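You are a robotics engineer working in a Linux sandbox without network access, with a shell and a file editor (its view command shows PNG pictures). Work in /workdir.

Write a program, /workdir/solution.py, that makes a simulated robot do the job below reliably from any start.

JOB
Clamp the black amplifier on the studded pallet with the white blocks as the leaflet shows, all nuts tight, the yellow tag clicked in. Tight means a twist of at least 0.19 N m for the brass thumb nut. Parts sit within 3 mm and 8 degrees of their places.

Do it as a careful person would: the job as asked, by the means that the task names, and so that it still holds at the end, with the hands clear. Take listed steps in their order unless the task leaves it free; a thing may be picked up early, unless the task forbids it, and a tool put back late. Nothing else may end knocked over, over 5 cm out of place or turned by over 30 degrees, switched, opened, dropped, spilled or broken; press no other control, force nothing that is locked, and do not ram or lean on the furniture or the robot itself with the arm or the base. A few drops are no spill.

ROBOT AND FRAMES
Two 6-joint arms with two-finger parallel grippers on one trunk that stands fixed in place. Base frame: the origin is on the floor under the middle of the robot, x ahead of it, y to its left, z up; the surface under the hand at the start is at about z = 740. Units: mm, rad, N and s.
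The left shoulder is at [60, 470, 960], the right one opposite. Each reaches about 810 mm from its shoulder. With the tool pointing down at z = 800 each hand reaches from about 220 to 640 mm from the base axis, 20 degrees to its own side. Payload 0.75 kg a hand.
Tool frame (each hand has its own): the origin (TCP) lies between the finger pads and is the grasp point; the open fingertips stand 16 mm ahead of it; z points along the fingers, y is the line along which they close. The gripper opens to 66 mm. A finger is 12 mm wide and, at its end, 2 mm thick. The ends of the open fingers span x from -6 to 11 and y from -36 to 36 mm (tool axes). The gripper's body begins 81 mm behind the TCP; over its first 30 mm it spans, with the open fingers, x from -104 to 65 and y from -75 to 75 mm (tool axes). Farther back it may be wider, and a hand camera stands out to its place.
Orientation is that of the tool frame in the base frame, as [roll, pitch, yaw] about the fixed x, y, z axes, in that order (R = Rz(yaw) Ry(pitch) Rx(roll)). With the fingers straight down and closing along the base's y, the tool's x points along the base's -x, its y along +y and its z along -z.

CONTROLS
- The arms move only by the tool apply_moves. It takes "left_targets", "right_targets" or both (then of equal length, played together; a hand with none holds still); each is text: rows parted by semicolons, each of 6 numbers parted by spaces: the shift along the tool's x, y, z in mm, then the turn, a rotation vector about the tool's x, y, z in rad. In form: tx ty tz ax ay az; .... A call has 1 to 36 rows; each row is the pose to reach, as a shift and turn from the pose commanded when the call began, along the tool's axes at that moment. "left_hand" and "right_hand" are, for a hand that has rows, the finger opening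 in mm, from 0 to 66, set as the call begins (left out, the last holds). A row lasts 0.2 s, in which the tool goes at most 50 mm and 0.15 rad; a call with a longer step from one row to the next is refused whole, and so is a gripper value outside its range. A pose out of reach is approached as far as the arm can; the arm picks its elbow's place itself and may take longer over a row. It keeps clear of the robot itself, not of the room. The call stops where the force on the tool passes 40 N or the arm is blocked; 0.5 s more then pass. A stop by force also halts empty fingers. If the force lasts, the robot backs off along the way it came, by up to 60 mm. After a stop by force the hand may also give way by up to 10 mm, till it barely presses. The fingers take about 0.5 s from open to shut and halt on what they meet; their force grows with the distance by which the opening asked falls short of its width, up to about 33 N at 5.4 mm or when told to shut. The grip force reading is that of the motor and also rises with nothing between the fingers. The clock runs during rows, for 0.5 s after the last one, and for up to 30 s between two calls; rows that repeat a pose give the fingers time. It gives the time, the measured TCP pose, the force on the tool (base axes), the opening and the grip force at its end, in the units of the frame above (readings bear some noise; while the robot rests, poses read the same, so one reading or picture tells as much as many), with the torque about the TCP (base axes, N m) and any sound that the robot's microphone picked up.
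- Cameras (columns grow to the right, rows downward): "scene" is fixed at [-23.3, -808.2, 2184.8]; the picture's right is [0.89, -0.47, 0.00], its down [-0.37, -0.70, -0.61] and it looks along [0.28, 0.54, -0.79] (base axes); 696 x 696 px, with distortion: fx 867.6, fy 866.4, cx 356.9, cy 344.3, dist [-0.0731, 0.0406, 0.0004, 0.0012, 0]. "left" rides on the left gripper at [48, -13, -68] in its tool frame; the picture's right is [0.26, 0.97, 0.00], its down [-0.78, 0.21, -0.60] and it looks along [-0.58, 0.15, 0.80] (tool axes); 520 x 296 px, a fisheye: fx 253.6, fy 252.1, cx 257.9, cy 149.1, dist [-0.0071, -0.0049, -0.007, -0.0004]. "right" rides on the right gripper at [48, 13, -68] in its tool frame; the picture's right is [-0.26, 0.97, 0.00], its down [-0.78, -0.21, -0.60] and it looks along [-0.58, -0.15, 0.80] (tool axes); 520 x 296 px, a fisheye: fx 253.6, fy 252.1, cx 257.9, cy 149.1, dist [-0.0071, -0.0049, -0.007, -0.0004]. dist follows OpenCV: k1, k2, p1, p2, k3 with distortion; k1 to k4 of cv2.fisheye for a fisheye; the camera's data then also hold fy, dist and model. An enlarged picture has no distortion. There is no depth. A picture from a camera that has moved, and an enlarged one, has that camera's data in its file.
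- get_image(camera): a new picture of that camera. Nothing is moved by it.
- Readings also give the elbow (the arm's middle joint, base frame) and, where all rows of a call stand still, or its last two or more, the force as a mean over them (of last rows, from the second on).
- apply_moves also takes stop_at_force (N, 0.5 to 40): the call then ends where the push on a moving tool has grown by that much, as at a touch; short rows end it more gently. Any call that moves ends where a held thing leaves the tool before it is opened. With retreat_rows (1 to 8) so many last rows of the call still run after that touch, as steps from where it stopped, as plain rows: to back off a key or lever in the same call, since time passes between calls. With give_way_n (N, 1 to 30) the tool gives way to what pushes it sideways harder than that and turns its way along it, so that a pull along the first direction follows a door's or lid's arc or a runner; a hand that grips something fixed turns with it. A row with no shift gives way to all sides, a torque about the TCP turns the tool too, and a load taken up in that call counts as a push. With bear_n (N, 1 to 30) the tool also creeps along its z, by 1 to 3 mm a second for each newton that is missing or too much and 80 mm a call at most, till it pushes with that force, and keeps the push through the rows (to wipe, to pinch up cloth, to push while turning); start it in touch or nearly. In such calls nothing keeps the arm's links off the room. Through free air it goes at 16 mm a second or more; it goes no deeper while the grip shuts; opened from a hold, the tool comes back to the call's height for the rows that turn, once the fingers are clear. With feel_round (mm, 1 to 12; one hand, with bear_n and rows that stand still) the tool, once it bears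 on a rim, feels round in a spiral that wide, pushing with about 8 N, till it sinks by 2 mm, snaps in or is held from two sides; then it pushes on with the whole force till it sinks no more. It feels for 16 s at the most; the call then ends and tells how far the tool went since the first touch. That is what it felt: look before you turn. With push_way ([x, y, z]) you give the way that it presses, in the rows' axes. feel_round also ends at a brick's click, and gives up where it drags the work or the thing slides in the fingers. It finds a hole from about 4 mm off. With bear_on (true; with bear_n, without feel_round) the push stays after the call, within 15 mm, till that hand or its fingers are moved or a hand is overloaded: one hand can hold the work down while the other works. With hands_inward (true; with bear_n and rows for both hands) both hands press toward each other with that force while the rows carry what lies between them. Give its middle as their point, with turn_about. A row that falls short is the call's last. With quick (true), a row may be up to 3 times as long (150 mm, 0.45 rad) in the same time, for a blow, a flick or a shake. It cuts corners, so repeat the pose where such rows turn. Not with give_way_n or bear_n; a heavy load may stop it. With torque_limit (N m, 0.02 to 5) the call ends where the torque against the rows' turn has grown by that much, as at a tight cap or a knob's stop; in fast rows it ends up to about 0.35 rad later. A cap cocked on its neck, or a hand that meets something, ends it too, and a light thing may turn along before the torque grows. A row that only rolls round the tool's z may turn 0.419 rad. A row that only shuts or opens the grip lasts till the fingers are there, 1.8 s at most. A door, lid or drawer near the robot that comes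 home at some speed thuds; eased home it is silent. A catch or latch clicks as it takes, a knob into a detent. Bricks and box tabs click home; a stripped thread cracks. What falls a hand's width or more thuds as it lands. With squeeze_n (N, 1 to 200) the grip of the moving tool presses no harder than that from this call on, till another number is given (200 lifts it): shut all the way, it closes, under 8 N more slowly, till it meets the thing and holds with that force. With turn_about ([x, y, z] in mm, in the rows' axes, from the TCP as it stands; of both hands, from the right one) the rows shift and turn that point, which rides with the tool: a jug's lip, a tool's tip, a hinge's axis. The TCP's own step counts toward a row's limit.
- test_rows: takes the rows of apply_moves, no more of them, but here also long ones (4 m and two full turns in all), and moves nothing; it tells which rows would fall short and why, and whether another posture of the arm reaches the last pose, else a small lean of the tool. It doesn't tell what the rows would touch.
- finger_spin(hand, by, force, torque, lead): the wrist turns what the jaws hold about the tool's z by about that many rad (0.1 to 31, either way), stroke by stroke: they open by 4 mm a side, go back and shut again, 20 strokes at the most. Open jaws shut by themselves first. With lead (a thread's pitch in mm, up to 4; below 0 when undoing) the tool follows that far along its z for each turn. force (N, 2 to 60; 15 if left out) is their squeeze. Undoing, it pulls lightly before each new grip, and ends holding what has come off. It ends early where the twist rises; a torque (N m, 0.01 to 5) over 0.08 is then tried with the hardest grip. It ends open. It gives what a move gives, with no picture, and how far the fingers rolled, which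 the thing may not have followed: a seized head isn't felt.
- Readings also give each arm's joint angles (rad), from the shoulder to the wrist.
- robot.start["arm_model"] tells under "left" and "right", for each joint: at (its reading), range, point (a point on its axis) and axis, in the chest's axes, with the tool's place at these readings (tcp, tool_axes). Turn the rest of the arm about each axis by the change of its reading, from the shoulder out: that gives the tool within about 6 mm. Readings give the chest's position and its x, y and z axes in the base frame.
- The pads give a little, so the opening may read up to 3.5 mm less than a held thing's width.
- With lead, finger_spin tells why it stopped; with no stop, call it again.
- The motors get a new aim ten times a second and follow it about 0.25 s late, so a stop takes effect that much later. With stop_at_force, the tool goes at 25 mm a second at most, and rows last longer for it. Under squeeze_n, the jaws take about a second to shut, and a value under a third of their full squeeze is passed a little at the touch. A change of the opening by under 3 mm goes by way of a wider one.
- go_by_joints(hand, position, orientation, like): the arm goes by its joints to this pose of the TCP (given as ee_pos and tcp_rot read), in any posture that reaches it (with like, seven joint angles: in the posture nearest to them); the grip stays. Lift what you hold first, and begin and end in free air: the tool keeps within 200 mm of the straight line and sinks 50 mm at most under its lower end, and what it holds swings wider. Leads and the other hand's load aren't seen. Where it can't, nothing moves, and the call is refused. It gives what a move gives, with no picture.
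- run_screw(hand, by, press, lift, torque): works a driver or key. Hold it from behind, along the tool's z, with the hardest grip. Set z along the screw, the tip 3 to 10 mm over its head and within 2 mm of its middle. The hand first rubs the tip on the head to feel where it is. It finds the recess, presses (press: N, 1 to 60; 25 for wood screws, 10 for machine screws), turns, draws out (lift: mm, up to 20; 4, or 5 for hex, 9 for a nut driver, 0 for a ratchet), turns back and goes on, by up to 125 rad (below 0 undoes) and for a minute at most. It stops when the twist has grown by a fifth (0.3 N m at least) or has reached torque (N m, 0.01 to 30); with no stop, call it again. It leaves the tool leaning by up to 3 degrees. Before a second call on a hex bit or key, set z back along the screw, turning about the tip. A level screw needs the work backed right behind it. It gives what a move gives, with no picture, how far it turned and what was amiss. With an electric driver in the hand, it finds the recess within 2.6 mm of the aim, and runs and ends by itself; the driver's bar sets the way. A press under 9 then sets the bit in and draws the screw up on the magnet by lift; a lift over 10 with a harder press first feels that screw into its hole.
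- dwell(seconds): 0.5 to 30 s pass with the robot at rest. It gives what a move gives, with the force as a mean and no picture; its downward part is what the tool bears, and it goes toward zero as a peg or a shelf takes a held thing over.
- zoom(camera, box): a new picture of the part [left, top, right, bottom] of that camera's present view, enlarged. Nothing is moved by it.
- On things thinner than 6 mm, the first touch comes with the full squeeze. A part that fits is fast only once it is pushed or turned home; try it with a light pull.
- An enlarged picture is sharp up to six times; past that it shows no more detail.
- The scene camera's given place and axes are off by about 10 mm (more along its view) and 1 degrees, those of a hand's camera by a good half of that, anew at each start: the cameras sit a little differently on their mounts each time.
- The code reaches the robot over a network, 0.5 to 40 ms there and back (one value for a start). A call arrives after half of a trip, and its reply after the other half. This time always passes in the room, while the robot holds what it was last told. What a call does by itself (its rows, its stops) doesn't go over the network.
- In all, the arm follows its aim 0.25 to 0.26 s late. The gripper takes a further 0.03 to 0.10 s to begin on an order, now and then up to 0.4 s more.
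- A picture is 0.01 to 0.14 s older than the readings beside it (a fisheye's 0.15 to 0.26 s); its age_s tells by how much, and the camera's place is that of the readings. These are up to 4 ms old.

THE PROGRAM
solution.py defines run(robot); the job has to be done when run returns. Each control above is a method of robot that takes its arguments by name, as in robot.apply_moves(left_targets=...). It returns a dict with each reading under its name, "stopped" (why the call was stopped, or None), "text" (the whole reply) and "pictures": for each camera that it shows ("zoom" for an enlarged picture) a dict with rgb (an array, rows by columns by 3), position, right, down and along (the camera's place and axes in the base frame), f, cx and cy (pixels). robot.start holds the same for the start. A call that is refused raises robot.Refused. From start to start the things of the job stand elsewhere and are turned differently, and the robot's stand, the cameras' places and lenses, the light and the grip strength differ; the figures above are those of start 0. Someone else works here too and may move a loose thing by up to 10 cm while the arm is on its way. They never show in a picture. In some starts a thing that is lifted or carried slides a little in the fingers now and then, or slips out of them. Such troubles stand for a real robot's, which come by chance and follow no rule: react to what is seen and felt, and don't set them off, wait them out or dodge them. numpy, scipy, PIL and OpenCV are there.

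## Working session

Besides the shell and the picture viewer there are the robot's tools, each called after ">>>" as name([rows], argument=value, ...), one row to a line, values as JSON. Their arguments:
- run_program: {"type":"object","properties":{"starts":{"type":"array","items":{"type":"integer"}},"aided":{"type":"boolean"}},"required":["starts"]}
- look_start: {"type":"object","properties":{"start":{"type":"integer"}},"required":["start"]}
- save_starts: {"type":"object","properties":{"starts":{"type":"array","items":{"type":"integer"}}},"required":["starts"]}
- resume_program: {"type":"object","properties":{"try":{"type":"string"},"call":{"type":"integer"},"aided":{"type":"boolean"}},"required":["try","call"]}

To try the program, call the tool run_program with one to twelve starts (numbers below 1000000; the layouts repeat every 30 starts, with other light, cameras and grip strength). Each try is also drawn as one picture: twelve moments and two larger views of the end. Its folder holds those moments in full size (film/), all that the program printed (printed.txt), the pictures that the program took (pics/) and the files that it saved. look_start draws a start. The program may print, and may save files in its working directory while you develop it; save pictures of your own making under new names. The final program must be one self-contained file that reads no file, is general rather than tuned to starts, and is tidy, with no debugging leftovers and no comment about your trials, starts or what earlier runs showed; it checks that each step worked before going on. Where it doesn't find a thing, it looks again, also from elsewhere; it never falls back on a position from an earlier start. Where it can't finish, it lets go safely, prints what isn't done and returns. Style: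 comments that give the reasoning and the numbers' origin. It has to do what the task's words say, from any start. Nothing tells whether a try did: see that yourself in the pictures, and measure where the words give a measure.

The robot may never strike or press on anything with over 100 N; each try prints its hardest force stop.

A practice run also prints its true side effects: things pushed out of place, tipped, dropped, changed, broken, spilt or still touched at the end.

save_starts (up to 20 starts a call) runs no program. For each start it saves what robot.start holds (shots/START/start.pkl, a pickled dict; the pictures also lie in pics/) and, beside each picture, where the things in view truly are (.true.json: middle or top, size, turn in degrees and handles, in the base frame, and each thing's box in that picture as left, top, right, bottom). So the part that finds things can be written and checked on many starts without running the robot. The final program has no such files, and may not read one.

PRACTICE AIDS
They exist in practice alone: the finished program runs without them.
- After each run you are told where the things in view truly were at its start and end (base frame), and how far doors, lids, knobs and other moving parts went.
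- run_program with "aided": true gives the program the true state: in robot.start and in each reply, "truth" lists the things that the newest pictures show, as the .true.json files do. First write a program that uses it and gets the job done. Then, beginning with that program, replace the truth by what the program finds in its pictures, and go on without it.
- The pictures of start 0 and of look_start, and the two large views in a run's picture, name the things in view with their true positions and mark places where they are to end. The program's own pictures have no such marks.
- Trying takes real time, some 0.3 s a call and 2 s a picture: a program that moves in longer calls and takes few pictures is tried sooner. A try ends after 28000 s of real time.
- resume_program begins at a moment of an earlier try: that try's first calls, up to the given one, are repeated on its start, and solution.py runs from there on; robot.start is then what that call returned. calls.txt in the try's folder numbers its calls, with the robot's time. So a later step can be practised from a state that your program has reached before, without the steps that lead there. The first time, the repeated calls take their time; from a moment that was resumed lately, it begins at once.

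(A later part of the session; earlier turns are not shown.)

```bash
cd /workdir; ls; wc -l src/*
```

```text
dev
pics
runs
shots
solution.py
src
start0
   93 src/00_geometry.py
  213 src/10_shapes.py
  189 src/20_vision.py
   41 src/25_fingers.py
  226 src/30_arm.py
   96 src/35_calibration.py
   64 src/40_parts.py
  235 src/50_room.py
   36 src/55_route.py
  177 src/60_finding.py
  331 src/70_handling.py
  158 src/80_job.py
 1859 total
```

```bash
cd /workdir; cat src/00_geometry.py src/30_arm.py
```

```text
import collections
import functools
import itertools

import cv2
import numpy as np
from numpy.linalg import inv, norm
from scipy.spatial.transform import Rotation

# ---------------------------------------------------------------------------
# Rigid motions. Poses are 4 x 4 matrices; lengths are in mm, angles in rad.
# ---------------------------------------------------------------------------

DEG = np.pi / 180


def pose(position=(0, 0, 0), rotation=np.eye(3)):
    T = np.eye(4)
    T[:3, :3], T[:3, 3] = rotation, position
    return T


def rot_x(a):
    c, s = np.cos(a), np.sin(a)
    return np.array([[1, 0, 0], [0, c, -s], [0, s, c]])


def rot_y(a):
    c, s = np.cos(a), np.sin(a)
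    return np.array([[c, 0, s], [0, 1, 0], [-s, 0, c]])


def rot_z(a):
    c, s = np.cos(a), np.sin(a)
    return np.array([[c, -s, 0], [s, c, 0], [0, 0, 1]])


def flat(x, y, z, yaw=0.0):
    """The pose of something that stands level."""
    return pose((x, y, z), rot_z(yaw))


def yaw_of(T):
    return np.arctan2(T[1, 0], T[0, 0])


def tilt_of(T):
    return np.arccos(np.clip(T[2, 2], -1, 1))


def wrap(a):
    return (a + np.pi) % (2 * np.pi) - np.pi


def motion(step):
    """The pose made of a shift and a rotation vector (six numbers)."""
    return pose(step[:3], cv2.Rodrigues(np.array(step[3:], float))[0])


def step_of(T):
    """The inverse of motion()."""
    return np.r_[T[:3, 3], Rotation.from_matrix(T[:3, :3]).as_rotvec()]


def apply(T, points):
    return np.asarray(points, float) @ T[:3, :3].T + T[:3, 3]


def shifted(T, shift):
    """T moved along the axes of the frame that it is given in."""
    return pose(T[:3, 3] + shift, T[:3, :3])


def lifted(T, height):
    return shifted(T, (0, 0, height))


def adjoint(T):
    """Carries a small step from the frame T to the frame that T is given in."""
    R, p = T[:3, :3], T[:3, 3]
    return np.block([[R, np.cross(p, R.T).T], [np.zeros((3, 3)), R]])


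def spread(mm, degrees):
    """Covariance of a step from its standard deviations (one or three each)."""
    return np.diag(np.r_[np.ones(3) * mm, np.ones(3) * DEG * degrees] ** 2)


def carried(T, covariance):
    A = adjoint(T)
    return A @ covariance @ A.T


# ---------------------------------------------------------------------------
# An arm: its geometry, its hidden errors, and moving it in spite of friction.
# ---------------------------------------------------------------------------

# Link lengths and the elbow's offset angle, from robot.start["arm_model"].
UPPER_ARM, FOREARM, HAND, BEND = 305.86, 300.0, 199.75, 0.196
# The joints' ranges less a margin. The elbow is kept from stretching fully
# and the wrist from lining up with the forearm, where control gets poor.
JOINT_LOW = np.array([-2.9, -1.7, BEND + 0.26, -2.0, 0.25, -2.9])
JOINT_HIGH = np.array([2.9, 1.19, 2.9, 2.0, 2.1, 2.9])
# How far each joint's aim must lead before friction lets it move (measured).
DEAD_BAND = np.array([5, 12, 7, 3, 4, 4]) * 1e-3
# The joints' stiffness in N mm per rad (measured by pressing on the pallet).
STIFFNESS = np.array([165, 165, 110, 16, 16, 15]) * 1e3
OPEN, FINGER_TIP = 66.0, 16.0


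class Trouble(Exception):
    """A step didn't go as it should have."""


def forward(shoulder, q):
    base = rot_z(q[0])
    upper, fore = base @ rot_y(q[1] + BEND), base @ rot_y(q[1] + q[2])
    R = fore @ rot_z(q[3]) @ rot_y(q[4]) @ rot_z(q[5])
    return pose(shoulder + UPPER_ARM * upper[:, 2] + FOREARM * fore[:, 2] + HAND * R[:, 2], R)


def inverse(shoulder, T):
    """The elbow-up joints for one pose or many; out of reach, the elbow comes out straight."""
    x, y, z = np.moveaxis(T[..., :3, 3] - HAND * T[..., :3, 2] - shoulder, -1, 0)
    span, turn, slope = np.sqrt(x * x + y * y + z * z), np.arctan2(y, x), np.arctan2(np.hypot(x, y), z)
    near, far = (np.arccos(np.minimum(1, (a * a + span * span - b * b) / (2 * a * span)))
                 for a, b in ((UPPER_ARM, FOREARM), (FOREARM, UPPER_ARM)))
    c, s, cp, sp = (v[..., None] for v in (np.cos(turn), np.sin(turn), np.cos(slope + far), np.sin(slope + far)))
    out, side, up = c * T[..., 0, :3] + s * T[..., 1, :3], c * T[..., 1, :3] - s * T[..., 0, :3], T[..., 2, :3]
    under, along = cp * out - sp * up, sp * out + cp * up               # the tool's axes, seen by the forearm
    return np.stack([turn, slope - near - BEND, near + far + BEND, np.arctan2(side[..., 2], under[..., 2]),
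                     np.arccos(np.clip(along[..., 2], -1, 1)), np.arctan2(along[..., 1], -along[..., 0])], -1)


def pointing(position, heading, lean=0.0, roll=0.0):
    """A tool that points down, leans towards the heading, and is rolled about its own z."""
    return pose(position, rot_z(heading) @ rot_y(np.pi - lean) @ rot_z(roll))


class Arm:
    """Poses given to and by an arm are true ones: its known errors are taken out."""

    def __init__(self, robot, name):
        self.robot, self.name = robot, name
        self.side = 1 if name == "left" else -1
        self.shoulder = np.array([60.0, 470.0 * self.side, 960.0])
        # Six joint offsets, then the step by which the camera is off its mount.
        self.errors = np.zeros(12)
        self.mount = pose((47.55, -12.6 * self.side, -67.6), Rotation.from_euler(
            "ZXZ", (-90 - 14.83 * self.side, 36.64, 180), degrees=True).as_matrix())
        self.mirror = np.array([-self.side, 1, 1, -self.side, 1, -self.side])
        self.heard = 0                                      # how many snaps there were
        self.read(robot.start)
        self.aim, self.aim_known = self.q.copy(), False
        self.green = None                                   # the table's colour in its camera
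        self.load, self.hold = None, None                   # the part it holds, and its pose in the tool

    def read(self, reply):
        self.reply = reply
        self.q = np.delete(reply[self.name + "_joint angles"], 2) * self.mirror
        self.opening = reply[self.name + "_gripper_width"]
        self.twist = reply[self.name + "_ft_torque"][2]
        self.heard += "snap" in reply["text"] or "click" in reply["text"]
        return reply

    def tool(self, q=None, errors=None):
        errors = self.errors if errors is None else errors
        return forward(self.shoulder, (self.q if q is None else q) + errors[:6])

    def eye(self, errors=None):
        """The camera's pose in the tool's frame."""
        return self.mount @ motion((self.errors if errors is None else errors)[6:])

    def joints(self, T):
        return wrap(inverse(self.shoulder, T) - self.errors[:6])

    def strain(self, T):
        """How awkward tool poses are: 0 when easy, about 1 when poor, infinite out of reach."""
        q = self.joints(T)
        elbow = q[..., 2] + min(self.errors[2], 0)
        fits = (q > JOINT_LOW).all(-1) & (q < JOINT_HIGH).all(-1) & (elbow > JOINT_LOW[2])
        lean = np.arccos(np.clip(-T[..., 2, 2], -1, 1))
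        return np.where(fits, (lean / 0.8) ** 2 + np.maximum(0.75 - elbow, 0) ** 2 * 10
                        + 0.3 * (q[..., 5] / 2.9) ** 4 + 0.1 * q[..., 3] ** 2, np.inf)

    def reaches(self, T):
        return np.isfinite(self.strain(T))

    def nearest(self, T):
        """T, drawn towards the shoulder as far as it takes to reach it."""
        inward = -rot_z(self.heading(T[:3, 3] - HAND * T[:3, 2]))[:, 0]
        return next((shifted(T, d * inward) for d in range(0, 200, 2) if self.reaches(shifted(T, d * inward))), T)

    def heading(self, point):
        return np.arctan2(point[1] - self.shoulder[1], point[0] - self.shoulder[0])

    def radius(self, point):
        return norm(np.asarray(point)[:2] - self.shoulder[:2])

    def sag(self, q):
        """How far the soft joints hang below their aim (measured; it grows with the reach)."""
        radius = self.radius(forward(self.shoulder, q)[:3, 3])
        return np.array([0, 0.042 * radius, 0.01 * radius, 0, 2, 0]) * 1e-3

    def play(self, aims, opening=None, **options):
        """Send rows that take the joints' aims through the given values."""
        for first in range(0, len(aims), 36):
            part = aims[first:first + 36]
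            back = inv(forward(self.shoulder, self.aim))
            rows = [" ".join(f"{v:.5f}" for v in step_of(back @ forward(self.shoulder, q))) for q in part]
            arguments = {self.name + "_targets": ";".join(rows), **options}
            if opening is not None:
                arguments[self.name + "_hand"] = float(np.clip(opening, 0, OPEN))
            reply = self.read(self.robot.apply_moves(**arguments))
            self.aim = part[-1]
            log("play", self.name, self.aim, self.q, options, {k: v for k, v in reply.items() if k not in ("pictures", "truth")})
            if reply["stopped"] or "bear_n" in options or "out of reach" in reply["text"]:
                self.lose_aim()
                if reply["stopped"] and not options.keys() & {"bear_n", "torque_limit"}:
                    raise Trouble(f"the {self.name} arm was stopped: {reply['stopped']}")
                break
        return reply

    def lose_aim(self):
        """The robot has changed its aim by itself; guess it from where the joints are."""
        measured = "commanded pose is now the measured one" in self.reply["text"]
        self.aim, self.aim_known = self.q - (0 if measured else self.sag(self.q)), False

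    def set_aim(self):
        """Rows are relative, so a lost aim is set anew, in free air, by an absolute move."""
        if not self.aim_known:
            T = forward(self.shoulder, self.aim)
            try:
                self.read(self.robot.go_by_joints(
                    hand=self.name, position=T[:3, 3].tolist(),
                    orientation=Rotation.from_matrix(T[:3, :3]).as_euler("xyz").tolist(),
                    like=np.insert(self.aim * self.mirror, 2, 0).tolist()))
                self.aim_known = True
            except self.robot.Refused:
                pass

    def line(self, start, end, step):
        """Aims along a straight line; the joints lead the turn, so it keeps to their ranges."""
        a, b = forward(self.shoulder, start), forward(self.shoulder, end)
        turn = abs(end - start)
        count = int(max(norm(b[:3, 3] - a[:3, 3]) / step, turn[:5].max() / 0.1,
                        (turn[3:].sum() + turn[0] + abs((end - start)[1:3].sum())) / 0.115)) + 1
        aims = []
        for s in np.arange(1, count) / count:
            between = start + s * (end - start)
            T = pose(a[:3, 3] + s * (b[:3, 3] - a[:3, 3]), forward(self.shoulder, between)[:3, :3])
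            q = inverse(self.shoulder, T)
            aims.append(q if q[2] > BEND + 0.1 and abs(q - between).max() < 1 else between)
        return aims + [end]

    def go(self, *poses, step=32.0, rest=1, **options):
        """Go through the poses. Each joint's aim leads it by what its friction takes."""
        path = [self.q]
        for T in poses:                                     # a corner is given twice, or it would be cut
            path += path[1:][-1:] + self.line(path[-1], self.joints(T), step)
        lead = np.clip(self.aim + self.sag(self.q) - self.q, -0.8 * DEAD_BAND, 0.8 * DEAD_BAND)
        aims = []
        for before, q in zip(path, path[1:]):
            lead = np.clip(lead + 12 * (q - before), -0.8 * DEAD_BAND, 0.8 * DEAD_BAND)
            aims.append(q - self.sag(q) + lead)
        return self.play(self.line(self.aim, aims[0], 48) + aims[1:] + aims[-1:] * rest, **options)

    def miss(self, T):
        """How far the tool is from T, as a step in the base's axes."""
        now = self.tool()
        return np.r_[T[:3, 3] - now[:3, 3], Rotation.from_matrix(T[:3, :3] @ now[:3, :3].T).as_rotvec()]

    def settle(self, T, within=0.8, tries=4):
        """Come to T closely: each joint that is off gets an aim just past its dead band."""
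        q = self.joints(T)
        for _ in range(tries):
            miss = self.miss(T)
            if norm(miss[:2]) < within and abs(miss[2]) < 2 * within and norm(miss[3:]) < 0.012:
                break
            off = q - self.q
            lead = q - self.sag(q) + 0.8 * DEAD_BAND * np.sign(off)
            further = self.aim + 0.7 * off
            aim = np.where(off > 0, np.maximum(lead, further), np.minimum(lead, further))
            aim = np.where(abs(off) > np.array([0.6, 0.6, 0.8, 1.5, 1.5, 3]) * 1e-3, aim, self.aim)
            self.play(self.line(self.aim, aim, 30) + [aim] * 2)

    def relax(self):
        """Take the aim back to where the tool is, so that it won't jump when it is let go."""
        self.go(self.tool())

    def press(self, force):
        """Press down from where the tool is. Aiming lower would also push sideways, as the
        joints differ in stiffness, so each joint leads by what its own torque needs."""
        levers = [forward(self.shoulder, self.q + step)[2, 3] - forward(self.shoulder, self.q)[2, 3]
                  for step in 1e-5 * np.eye(6)]
        return self.play([self.q - self.sag(self.q) - force * np.array(levers) / 1e-5 / STIFFNESS] * 3)

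    def roll(self, angle, step=0.4, **options):
        """Turn the wrist's last joint alone to this angle."""
        angles = np.linspace(self.aim[5], angle, int(abs(angle - self.aim[5]) / step) + 2)[1:]
        return self.play([np.r_[self.aim[:5], a] for a in (*angles, angle)], **options)

    def grip(self, opening, **options):
        return self.play([self.aim] * 4, opening, **options)

    def look(self, box=None, masked=True):
        """A picture, or an enlarged part of it, with the fingers masked out."""
        if box is None:
            reply = self.robot.get_image(camera=self.name)
        else:
            reply = self.robot.zoom(camera=self.name, box=box)
        picture = Picture(reply["pictures"][self.name if box is None else "zoom"], self.green)
        log("look", self.name, self.q, self.errors, self.opening, reply["pictures"][self.name if box is None else "zoom"], self.green, reply.get("truth"))
        picture.pose = self.tool() @ self.eye()
        if masked:
            Fingers(self.opening).mask(picture, self.eye())
        return picture
```

```bash
cd /workdir; cat src/70_handling.py
```

```text
# ---------------------------------------------------------------------------
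# Looking and handling. Each step is checked; one that fails raises Trouble.
# ---------------------------------------------------------------------------

# Where a hand looks over the table from, clear of the shelf: distance from the shoulder,
# heading inwards, further turn and lean (degrees). The open fingers hide part of each view.
LOOKOUTS = [(300, 55, 10, 0), (280, 45, -10, 15), (190, 25, -15, 18), (190, 25, -10, -12)]
NUT_GRIP = 36.5         # the TCP above a nut's underside: the fingertips then cover its head
STROKE = 2.6            # the wrist turns a nut from this far back to this far on
TIGHT = 0.40            # N m as read: the 0.19 asked for, up to 0.1 of the wrist's friction, and spare


def lookout(arm, radius, heading, turn=0, lean=0, height=110):
    heading *= -arm.side * DEG
    return pointing(arm.shoulder + rot_z(heading) @ (radius, 0, height), heading - arm.side * turn * DEG, lean * DEG)


def parking(arm):
    return lookout(arm, 180, 20, height=50)


def apart(A, B):
    """How far two poses of a part are apart, in mm at 30 mm from its middle."""
    step = step_of(inv(A) @ B)
    return norm(step[:3]) + 30 * norm(step[3:])


class Hands:
    def __init__(self, room):
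        self.room, self.arms = room, room.arms

    def travel(self, arm, goal, opening=None):
        """Go there through free air; only one hand is over the table at a time."""
        for other in self.arms:
            if other is not arm:
                self.park(other)
        self.move(arm, goal, opening)

    def move(self, arm, goal, opening):
        arm.set_aim()
        arm.go(*route(self.room, arm, goal, opening or round(arm.opening)), opening=opening, rest=4)

    def park(self, arm):
        if norm(arm.miss(parking(arm))[:3]) > 30:
            self.move(arm, parking(arm), None if arm.load else OPEN)

    # -- Looking ------------------------------------------------------------

    def see_load(self, arm, picture):
        """Measure how the load lies in the fingers: it can slide and swing between the pads."""
        for scale in (1, 3):
            doubt = carried(inv(arm.hold), spread((2 * scale, 1, 2 * scale), (1.5, 3 * scale, 2)))
            fit = fit_in_room(picture, arm.load.kind.shape, arm.tool() @ arm.hold, doubt)
            if fit.good:
                arm.hold = inv(arm.tool()) @ fit.T
                picture.open[painted(picture, silhouette(picture, arm.load.kind.points, fit.T), 3)] = 0
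                return
        raise Trouble(f"the {arm.load.kind.name} isn't seen in the fingers")

    def see_pallet(self, picture):
        """The pallet's pose as this very picture has it, so that the arm's errors cancel."""
        for doubt in (spread((2, 2, 1.5), (0.4, 0.4, 0.7)), spread((9, 9, 2), (0.5, 0.5, 3.5))):
            fit = fit_in_room(picture, PALLET, self.room.pallet, doubt, self.room.things()[1:])
            if fit.good:
                self.room.set_pallet(fit.T)
                return fit.T
        self.room.pallet_lost = True
        raise Trouble("the pallet isn't where it was")

    def see_parts(self, arm, picture):
        """Bring the loose parts in view up to date; gives the poses of those near the hand."""
        room, seen = self.room, {}
        forget_missing(room, picture)
        for kind, outline, place in strange_patches(room, picture):
            if norm(place - picture.pose[:3, 3]) < 300:
                room.add(identify(room, picture, kind, outline))
        for part in room.loose():
            if norm(part.middle() - arm.tool()[:3, 3]) < 110 + part.kind.radius:
                for mm, degrees in ((2, 3), (5, 8)):
                    fit = fit_in_room(picture, part.kind.shape, part.T, lying_doubt(part.T, mm, degrees),
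                                      room.things(part))
                    if fit.good:
                        seen[part] = room.laid(part.kind, fit.T, on_ground=False)
                        part.T = room.laid(part.kind, fit.T)
                        break
        return seen

    def scan(self, arm):
        """Look for parts from where the hand is; each strange patch is enlarged to tell what it is."""
        room, picture, tried = self.room, arm.look(), []
        if room.pallet_lost:
            fit = find_pallet(picture)
            if fit is None:
                return
            room.set_pallet(picture.pose @ fit.T)
        forget_missing(room, picture)
        for kind, outline, place in strange_patches(room, picture):
            middle, half = middle_of(outline), max(44, 0.8 * np.ptp(outline, axis=0).max())
            if place[1] * arm.side > -60 and norm(place - picture.pose[:3, 3]) < 720 and not any(
                    painted(picture, silhouette(picture, part.kind.points, part.T))[int(middle[1]), int(middle[0])]
                    for part in tried):
                box = np.clip([middle - half, middle + half], 0, picture.size - 1)
                close = arm.look(box.astype(int).ravel().tolist())
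                for kind in STEPS:                          # one kind after the other: a label isn't a block
                    for other, outline, _ in strange_patches(room, close):
                        part = other is kind and identify(room, close, kind, outline)
                        tried += [part] if part else []
                        room.add(part)

    def survey(self):
        """Look over the table till all parts are known."""
        for arm in self.arms:
            for view in LOOKOUTS:
                if self.room.pallet_lost or self.room.missing():
                    self.travel(arm, lookout(arm, *view), OPEN)
                    self.scan(arm)

    # -- Taking and putting down ----------------------------------------------

    def close_on(self, arm, T, width, **options):
        arm.go(backed(T, 1), step=6)
        arm.settle(T, tries=3)
        arm.grip(0, **options)
        if not width - 3.5 < arm.opening < width + 1.5:     # the pads give by up to 3.5 mm
            raise Trouble(f"the {arm.name} fingers closed to {arm.opening} mm instead of {width}")

    def pick(self, move):
        """Take the part; gives False if it lies so differently that the plan must be made anew."""
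        arm, part, planned = move.arm, move.part, move.part.T
        self.travel(arm, arm.nearest(backed(planned @ move.grasp, 55)), move.opening[0])
        for last in (False, True):
            T = self.see_parts(arm, arm.look()).get(part)
            if T is None:
                self.room.drop(part)
                raise Trouble(f"a {part.kind.name} isn't where it was")
            if (apart(planned, T) > 12 or not arm.reaches(T @ move.grasp)
                    or self.room.arm_gap(arm, part.T @ move.grasp, move.opening[0]) < 0.5):
                return False
            if not last:
                arm.go(arm.nearest(backed(T @ move.grasp, 24)), step=10, rest=3)
                arm.settle(arm.nearest(backed(T @ move.grasp, 24)), 1.5, 2)
        self.close_on(arm, T @ move.grasp, move.width, squeeze_n=200)
        self.room.drop(part)
        arm.load, arm.hold = part, inv(arm.tool()) @ T
        arm.go(arm.nearest(lifted(arm.tool(), 25)), step=8)
        return True

    def let_go(self, arm, opening):
        """Open and draw back along the fingers; the load stays where it is."""
        part = arm.load
        arm.relax()
        arm.grip(opening)
        if part:
            part.T, arm.load = self.room.laid(part.kind, arm.tool() @ arm.hold), None
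            self.room.add(part)
        arm.go(backed(arm.tool(), 20), step=8, rest=0)
        arm.go(arm.nearest(backed(arm.tool(), 30)), step=15, rest=4)

    def hover(self, arm, target, height):
        T = arm.nearest(lifted(target @ inv(arm.hold), height))
        if not arm.reaches(T):
            raise Trouble(f"the {arm.load.kind.name} lies too badly in the fingers")
        self.travel(arm, T)

    def put_down(self, arm, target, opening):
        self.hover(arm, target, 25)
        picture = arm.look()
        self.see_load(arm, picture)
        self.see_parts(arm, picture)
        goal = target @ inv(arm.hold)
        load = np.pad(apply(lifted(target, 3), arm.load.kind.points), ((0, 0), (0, 1)))
        if not arm.reaches(goal) or min(self.room.gap(load), self.room.arm_gap(arm, lifted(goal, 2), opening)) < 0:
            raise Trouble(f"there is no room to put the {arm.load.kind.name} down")
        arm.go(lifted(goal, 4), step=6)
        arm.settle(lifted(goal, 4), 1.2, 2)
        arm.go(lifted(goal, -2), step=2, rest=2)            # a little too low, so that it surely stands
        self.let_go(arm, opening)
        self.see_parts(arm, arm.look())

    # -- Fitting --------------------------------------------------------------

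    def lower(self, arm, goal, kind):
        """Bring the load down onto its seat; tells whether it got there."""
        def height():
            return -arm.miss(goal)[2]

        def feel():
            arm.play([arm.aim] * 3, bear_n=8, feel_round=3, push_way=(-arm.tool()[2, :3]).tolist())

        arm.go(lifted(goal, kind.entry + 3), step=4)
        arm.settle(lifted(goal, kind.entry + 3), 0.6)
        arm.go(lifted(goal, kind.entry - 7), step=2, rest=2)
        log("lower", kind.name, "entry", height(), arm.miss(goal))
        if height() > kind.entry - 2.5:
            arm.press(6)
            log("lower", kind.name, "pressed", height(), arm.miss(goal))
        if height() > kind.entry - 2.5:
            feel()
            log("lower", kind.name, "felt", height(), arm.miss(goal))
        if height() > kind.entry - 2.5:
            return False
        arm.go(lifted(goal, -3), step=4, rest=2)
        log("lower", kind.name, "home", height(), arm.miss(goal))
        if height() > 4:                                    # a block can catch on the amplifier's flange
            feel()
            arm.go(lifted(goal, -3), step=4, rest=2)
            log("lower", kind.name, "felt home", height(), arm.miss(goal))
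        return height() < 2.5

    def fit(self, arm, target, opening):
        """Put the load on its place; load and pallet are measured in one picture."""
        part, kind = arm.load, arm.load.kind
        place = inv(self.room.pallet) @ target
        self.hover(arm, target, kind.entry + 13)
        for _ in range(4):
            picture = arm.look()
            self.see_load(arm, picture)
            goal = self.see_pallet(picture) @ place @ inv(arm.hold)
            if not arm.reaches(goal):
                break
            above = arm.nearest(lifted(goal, kind.entry + 13))
            if norm(arm.miss(above)) < 4 and norm(arm.miss(above)[3:]) < 0.05:
                heard = arm.heard
                if self.lower(arm, goal, kind):
                    for force in (8, 12, 16, 22) if kind is TAG else ():
                        if arm.heard == heard:
                            arm.press(force)
                    part.fast = kind is not NUT and (kind is not TAG or arm.heard > heard)
                    self.let_go(arm, opening)
                    part.place = place
                    return self.check_fitted(arm, part)
                arm.go(lifted(arm.tool(), kind.entry + 13 + arm.miss(goal)[2]), step=5)
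                arm.set_aim()
            arm.go(above, step=8, rest=4)
        raise Trouble(f"the {kind.name} doesn't go into its place")

    def check_fitted(self, arm, part):
        """Look whether the part sits as it should; if it doesn't, it counts as loose."""
        picture = arm.look()
        pallet = self.see_pallet(picture)
        fit = fit_in_room(picture, part.kind.shape, pallet @ part.place, spread(1.5, (1.5, 1.5, 3)),
                          self.room.things(part))
        off = step_of(inv(pallet @ part.place) @ fit.T)
        log("fitted", part.kind.name, off, fit.share)
        if not fit.good or norm(off[:3]) > 3 or norm(off[3:]) > 8 * DEG:
            part.place, part.T = None, fit.T
            raise Trouble(f"a {part.kind.name} doesn't sit right")

    def tighten(self, nut):
        """Screw a nut down by strokes of the wrist, with a light grip that slips before
        anything is forced, and from its seat on with the full grip, by feel."""
        room = self.room
        arm = min(self.arms, key=lambda arm: arm.radius(nut.middle()))

        def over(T, height=0):
            return pointing(T[:3, 3] + (NUT_GRIP + height) * UP, arm.heading(T[:3, 3]), 0, -STROKE)

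        self.travel(arm, over(nut.T, 25), 38)
        seated = False
        for _ in range(16):                                 # 7 turns take 9 strokes
            picture = arm.look()
            pallet = self.see_pallet(picture)
            fit = fit_in_room(picture, NUT.shape, pallet @ nut.place, spread(1.5, 0.3), room.things(nut))
            height = (inv(pallet) @ fit.T)[2, 3]
            if not fit.good:
                nut.place = None
                raise Trouble("a nut has left its stud")
            nut.place = pose((*nut.place[:2, 3], height), nut.place[:3, :3])
            self.close_on(arm, over(fit.T, -0.5), 24.8, squeeze_n=200 if seated else 12)
            if seated:
                nut.fast = self.wrench(arm) and height < BLOCK_TOP + 1.5
                seated = False
            else:
                reply = arm.roll(STROKE, 0.4 if height > BLOCK_TOP + 1.8 else 0.2, torque_limit=0.08)
                seated = bool(reply["stopped"]) or height < BLOCK_TOP + 0.3
            log("stroke", height, seated, arm.twist, arm.q[5], arm.opening, arm.reply["stopped"])
            arm.grip(38)
            if nut.fast:
                return self.let_go(arm, 38)
            arm.set_aim()
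            arm.roll(-STROKE)
        raise Trouble("a nut doesn't get tight")

    def wrench(self, arm):
        """Turn on in small steps till the twist is there; gives False if the nut still runs freely."""
        for _ in range(25):
            arm.roll(arm.aim[5] + (0.008 if arm.twist > 0.2 else 0.025))
            log("wrench", arm.twist, arm.aim[5] - arm.q[5], arm.q[5], arm.opening)
            if arm.twist > TIGHT:
                return True
        return arm.twist > TIGHT - 0.07                     # weak fingers slip a little earlier

    # -- The pallet -----------------------------------------------------------

    def drag(self, shift, yaw):
        """Slide the pallet by a shift: by the amplifier if that is on, else by the stud
        that turns it most nearly to the given yaw."""
        room = self.room
        handles = room.fitted(AMPLIFIER) or sorted(
            (Part(STUD, room.pallet @ flat(x, y, 0)) for x, y in STUDS),
            key=lambda stud: abs(wrap(yaw_of(dragged(room.pallet, stud.T[:3, 3], shift)) - yaw))
            + 0.001 * min(arm.radius(stud.T[:3, 3]) for arm in self.arms))
        for handle in handles:
            kind, place = handle.kind, inv(room.pallet) @ handle.T
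            cost = strains(room, kind, np.array([handle.T, shifted(handle.T, 1.3 * shift)])).sum(1)
            for a, g in zip(*np.unravel_index(np.argsort(cost, axis=None)[:np.isfinite(cost).sum()], cost.shape)):
                arm, grasp = self.arms[a], kind.grasps[g]
                opening = room.roomy_opening(arm, handle.T @ grasp, kind.widths[g], handle, handle.T, 2)
                if opening:
                    self.travel(arm, arm.nearest(backed(handle.T @ grasp, 45)), opening)
                    T = self.see_pallet(arm.look()) @ place @ grasp
                    arm.go(arm.nearest(backed(T, 24)), step=10)
                    self.close_on(arm, T, kind.widths[g], squeeze_n=200)
                    start = arm.tool()
                    # The soft arm trails by about 12 mm under the pallet's friction.
                    arm.go(shifted(start, shift * (1 + 12 / norm(shift))), step=5, rest=3)
                    room.set_pallet(dragged(room.pallet, handle.T[:3, 3], -arm.miss(start)[:3]))
                    self.let_go(arm, opening)
                    self.see_pallet(arm.look())
                    return
        raise Trouble("the pallet can't be got hold of")


def dragged(pallet, point, shift):
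    """Where the pallet gets to when a point of it is pulled. Its friction is spread
    as if 150 mm from its middle (measured), which sets how much it turns."""
    lever = (point - pallet[:3, 3]) * (1, 1, 0)
    turn = rot_z(np.cross(lever, shift)[2] / (150 ** 2 + lever @ lever))
    return pose(pallet[:3, 3] + shift + lever - turn @ lever, turn @ pallet[:3, :3])
```

```bash
cd /workdir; cat src/80_job.py src/40_parts.py; cat dev/debug.py dev/main.py dev/build.sh
```

```text
# ---------------------------------------------------------------------------
# The job.
# ---------------------------------------------------------------------------

# A nut is turned by an upright hand, which reaches 599 mm from its shoulder and is
# steady to about this far. The pallet is drawn nearer for the work if need be.
STEADY_REACH = 582.0


class Job:
    def __init__(self, robot):
        self.arms = [Arm(robot, "left"), Arm(robot, "right")]
        self.room = Room(self.arms)
        self.hands = Hands(self.room)
        self.home = None                # where the pallet stood
        self.failed = []                # (arm, part, grasp) of moves that went wrong
        self.move = None

    def prepare(self):
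        """Find the pallet, calibrate on it, and map the furniture."""
        room, views = self.room, []
        for arm in self.arms:           # straight back first: the shelf may be beside a hand
            arm.set_aim()
            arm.go(shifted(arm.tool(), (min(0, 230 - arm.tool()[0, 3]), 0, 0)), parking(arm), opening=OPEN)
        for arm in self.arms:
            for view in LOOKOUTS:
                arm.go(lookout(arm, *view), rest=4)
                picture = arm.look()
                picture.green = arm.green = table_colour(picture) if arm.green is None else arm.green
                views.append((arm, arm.q, picture))
            arm.go(parking(arm))
        found = ((picture, find_pallet(picture)) for _, _, picture in views[::4] + views[1::4])
        picture, fit = next(((picture, fit) for picture, fit in found if fit), (None, None))
        if fit is None:
            raise Trouble("the pallet isn't found")
        rough = picture.pose @ fit.T
        calibration = Calibration(self.arms, flat(*rough[:2, 3], TABLE + PLATE, yaw_of(rough)))
        for arm in self.arms:
            arm.go(lookout(arm, *LOOKOUTS[0]))
            calibration.tour(arm)
            arm.go(lookout(arm, *LOOKOUTS[0]), parking(arm))
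        log("cal", calibration.x, (calibration.residuals(calibration.x) ** 2).sum(), len(calibration.views))
        room.table = calibration.x[26] - PLATE
        room.set_pallet(flat(*calibration.x[24:]))
        for arm, q, picture in views:
            picture.pose = arm.tool(q) @ arm.eye()
        map_furniture(room, [picture for _, _, picture in views])
        self.home = room.pallet
        self.hands.survey()

    def reach(self, pallet):
        """How far the worst stud is from the nearer shoulder."""
        return max(min(arm.radius(stud) for arm in self.arms) for stud in apply(pallet, np.pad(STUDS, ((0, 0), (0, 1)))))

    def in_the_way(self, shift):
        """The loose parts that the pallet would come near; it sways by some 10 mm when it is pulled."""
        found = []
        for part in self.room.loose():
            points = apply(part.T, part.kind.points) * (1, 1, 0) + (self.room.table + 5) * UP
            if min(PALLET.distance(apply(inv(shifted(self.room.pallet, s * shift)), points)).min()
                   for s in np.linspace(0.3, 1.1, 5)) < 12:
                found.append(part)
        return found

    def working_shift(self):
        """The pallet's least troublesome shift that brings all studs well within reach."""
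        options = []
        for y in range(-150, 151, 10):
            x = next((x for x in range(0, -250, -5)
                      if self.reach(shifted(self.room.pallet, (x, y, 0))) < STEADY_REACH - 10), None)
            if x is not None:
                shift = np.array([x, y, 0.0])
                options.append((norm(shift) + 40 * len(self.in_the_way(shift)), shift))
        return min(options, key=lambda option: option[0])[1]

    def slide_pallet(self, shift):
        """One step towards shifting the pallet: put a part out of its way, or pull it a bit."""
        room = self.room
        for part in self.in_the_way(shift):
            path = [(PALLET, shifted(room.pallet, s * shift)) for s in (0.4, 0.8, 1.2)]
            spots = room.free_spots(part, path)
            spots = spots[np.argsort(norm(spots - part.middle(), axis=1))[:16]]
            return self.carry([part], [shifted(turn, spot) for spot in spots for turn in TURNS[::2]], False)
        self.hands.drag(shift / np.ceil(norm(shift) / 50), yaw_of(self.home))

    def carry(self, parts, goals, are_places):
        """One move of one of the parts towards one of the goals."""
        def barred(arm, part, grasp):
            return any(arm is a and part is p and apart(grasp, g) < 10 for a, p, g in self.failed)

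        move = self.move = plan(self.room, parts, goals, barred)
        if move is None:
            self.room.parts = self.room.fitted()
            self.hands.survey()
            raise Trouble(f"no way is found to move a {parts[0].kind.name}")
        log("move", move.part.kind.name, move.arm.name, move.part.T, move.grasp, move.target, move.is_last, move.opening)
        if self.hands.pick(move):
            if move.is_last and are_places:
                self.hands.fit(move.arm, move.target, move.opening[1])
            else:
                self.hands.put_down(move.arm, move.target, move.opening[1])

    def step(self):
        """Do the next thing that the leaflet asks for; gives False when nothing is left."""
        room, self.move = self.room, None
        slack = [nut for nut in room.fitted(NUT) if not nut.fast]
        kind = next((kind for kind in STEPS if room.free_places(kind)), None)
        if room.pallet_lost or kind and not room.loose(kind):
            self.hands.survey()
            if room.pallet_lost or not room.loose(kind):
                raise Trouble(f"no {'pallet' if room.pallet_lost else kind.name} is found")
        elif (slack or room.free_places(NUT)) and self.reach(room.pallet) > STEADY_REACH:
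            self.slide_pallet(self.working_shift())
        elif slack:
            self.hands.tighten(slack[0])
        elif kind:
            self.carry(room.loose(kind), [room.pallet @ place for place in room.free_places(kind)], True)
        elif norm(self.home[:2, 3] - room.pallet[:2, 3]) > 25:
            shift = self.home[:3, 3] - room.pallet[:3, 3]
            self.slide_pallet(shift * (1 - 12 / norm(shift)))
        else:
            return False
        return True

    def recover(self):
        """Empty the hands safely after a step has gone wrong."""
        if self.move:
            self.failed.append((self.move.arm, self.move.part, self.move.grasp))
        for arm in self.arms:
            if arm.load and arm.opening > self.move.width - 4:
                raise Trouble("holding")
            arm.load = None
            if arm.tool()[2, 3] < self.room.table + 110:
                self.hands.let_go(arm, min(OPEN, arm.opening + 14))

    def run(self):
        self.prepare()
        troubles = 0
        for _ in range(120):
            try:
                log("step", self.arms[0].reply["clock"], self.arms[1].reply["clock"], snapshot(self))
                if not self.step():
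                    break
            except Trouble as trouble:
                print("Trouble:", trouble)
                log("trouble", str(trouble))
                troubles += 1
                self.recover()
                if troubles > 5:
                    break
        for arm in self.arms:
            self.hands.park(arm)


def run(robot):
    Job(robot).run()
# ---------------------------------------------------------------------------
# The kinds of parts: how each may be held, and where it belongs.
# ---------------------------------------------------------------------------

GREEN, WHITE, BLACK, BLUE, GOLD, GREY = range(1, 7) # the classes of a pixel's colour
PAD = 3.0                                           # the fingertips' middle, along the tool's x
ACROSS_X, ACROSS_Y, ACROSS_Z = rot_z(np.pi / 2), np.eye(3), rot_x(np.pi / 2)
ALL_ROUND = [rot_z(a) for a in np.arange(12) * np.pi / 12]
TURNS = np.array([flat(0, 0, 0, a) for a in np.arange(24) * np.pi / 12])


class Kind:
    """A hold is: the ways to close, the width there, the middle of the faces that
    are held, and how far past that the fingertips go along the part's x, y and z.
    Each gives grasps (tool poses in the part's frame) all round its closing axis.

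    entry is how far above its seat the part first meets the pin, stud or wall that
    guides it, and places are its seats in the pallet's frame.
    """

    def __init__(self, name, shape, colour, holds, entry=0.0, places=(), is_round=False):
        self.name, self.shape, self.colour = name, shape, colour
        self.entry, self.places, self.is_round = entry, places, is_round
        grasps, widths = [], []
        for ways, width, middle, depth in holds:
            for way, pitch, flip in itertools.product(ways, np.arange(48) * np.pi / 24, (0, np.pi)):
                R = way @ rot_y(pitch) @ rot_z(flip)
                grasps.append(pose(middle + depth * R[:, 2], R) @ pose((-PAD, 0, -FINGER_TIP)))
                widths.append(width)
        self.grasps, self.widths = np.array(grasps), np.array(widths)
        self.stances = [np.eye(4)]
        self.points = shape.samples[::1 + len(shape.samples) // 150, :3]
        self.middle = (self.points.min(0) + self.points.max(0)) / 2
        self.radius = norm(self.points - self.middle, axis=1).max()


REST = Kind("blue rest", rest_shape(), BLUE,
            [([ACROSS_X], 32, (0, 0, 6.5), (0, 4, 3.7))]
            + [([ACROSS_Y], 8, (0, y, 14.5), (2, 0, 2)) for y in (32, -32)],       # by a cheek
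            PIN_TOP, [flat(68, 0, 0), flat(-68, 0, 0, np.pi)])
AMPLIFIER = Kind("amplifier", amplifier_shape(), BLACK, [([ACROSS_Y], 54, (0, 0, 15), (4, 0, 7))],
                 10.0, [flat(0, 0, REST_SEAT)])
BLOCK = Kind("white block", block_shape(), WHITE,
             [([ACROSS_X], 42, (0, -7.8, 9.5), (0, 2, 4.5)), ([ACROSS_Y], 26, (0, 0, 13.5), (4, 0, 1.5))],
             STUD_TOP, [flat(x, y, 0, np.pi * (y > 0)) @ flat(0, -BLOCK_HOLE, 0) for x, y in STUDS])
# A nut slides onto its stud's plain end till it meets the thread, 7 mm above the block.
NUT = Kind("thumb nut", nut_shape(), GOLD, [(ALL_ROUND, 24.8, (0, 0, 24.5), (2.5, 2.5, 4))],
           7.5, [flat(x, y, STUD_TOP - 7.5) for x, y in STUDS], is_round=True)
TAG = Kind("yellow tag", tag_shape(), GOLD, [(ALL_ROUND, 26, (0, 0, 11.5), (2.5, 2.5, 2.5))],
           RING_TOP, [flat(*RING, 0)], is_round=True)
STUD = Kind("stud", stud_shape(), GREY, [(ALL_ROUND, 6, (0, 0, 22), (2, 2, 4))], is_round=True)
STEPS = [REST, AMPLIFIER, BLOCK, NUT, TAG]          # in the leaflet's order


class Part:
    """A loose part has a pose of its own; a fitted one has a place on the pallet."""

    def __init__(self, kind, T):
        self.kind, self.T, self.place, self.fast = kind, T, None, False

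    def middle(self):
        return apply(self.T, self.kind.middle)


import pickle as _pickle
LOG=[]
def log(*a): LOG.append(a)
def dump(): _pickle.dump(LOG,open('log.pkl','wb'))
def snapshot(job):
    r=job.room
    return dict(errors=[a.errors for a in job.arms],green=[a.green for a in job.arms],table=r.table,pallet=r.pallet,edges=(r.front,r.right,r.left),leaflet=r.furniture[1][1],home=job.home,
        parts=[(p.kind.name,p.T,p.place,p.fast) for p in r.parts],ncall=NCALL[0])
NCALL=[0]

class _Counting:
    def __init__(s,r): s._r=r
    def __getattr__(s,k):
        v=getattr(s._r,k)
        if k in('start','Refused'): return v
        def f(**kw):
            NCALL[0]+=1; return v(**kw)
        return f
_run=run
def run(robot):
    try: _run(_Counting(robot))
    finally: dump()
#!/bin/bash
cd /workdir; cat src/*.py dev/debug.py "$@" > solution.py; python -c "import ast;ast.parse(open('/workdir/solution.py').read())"
```

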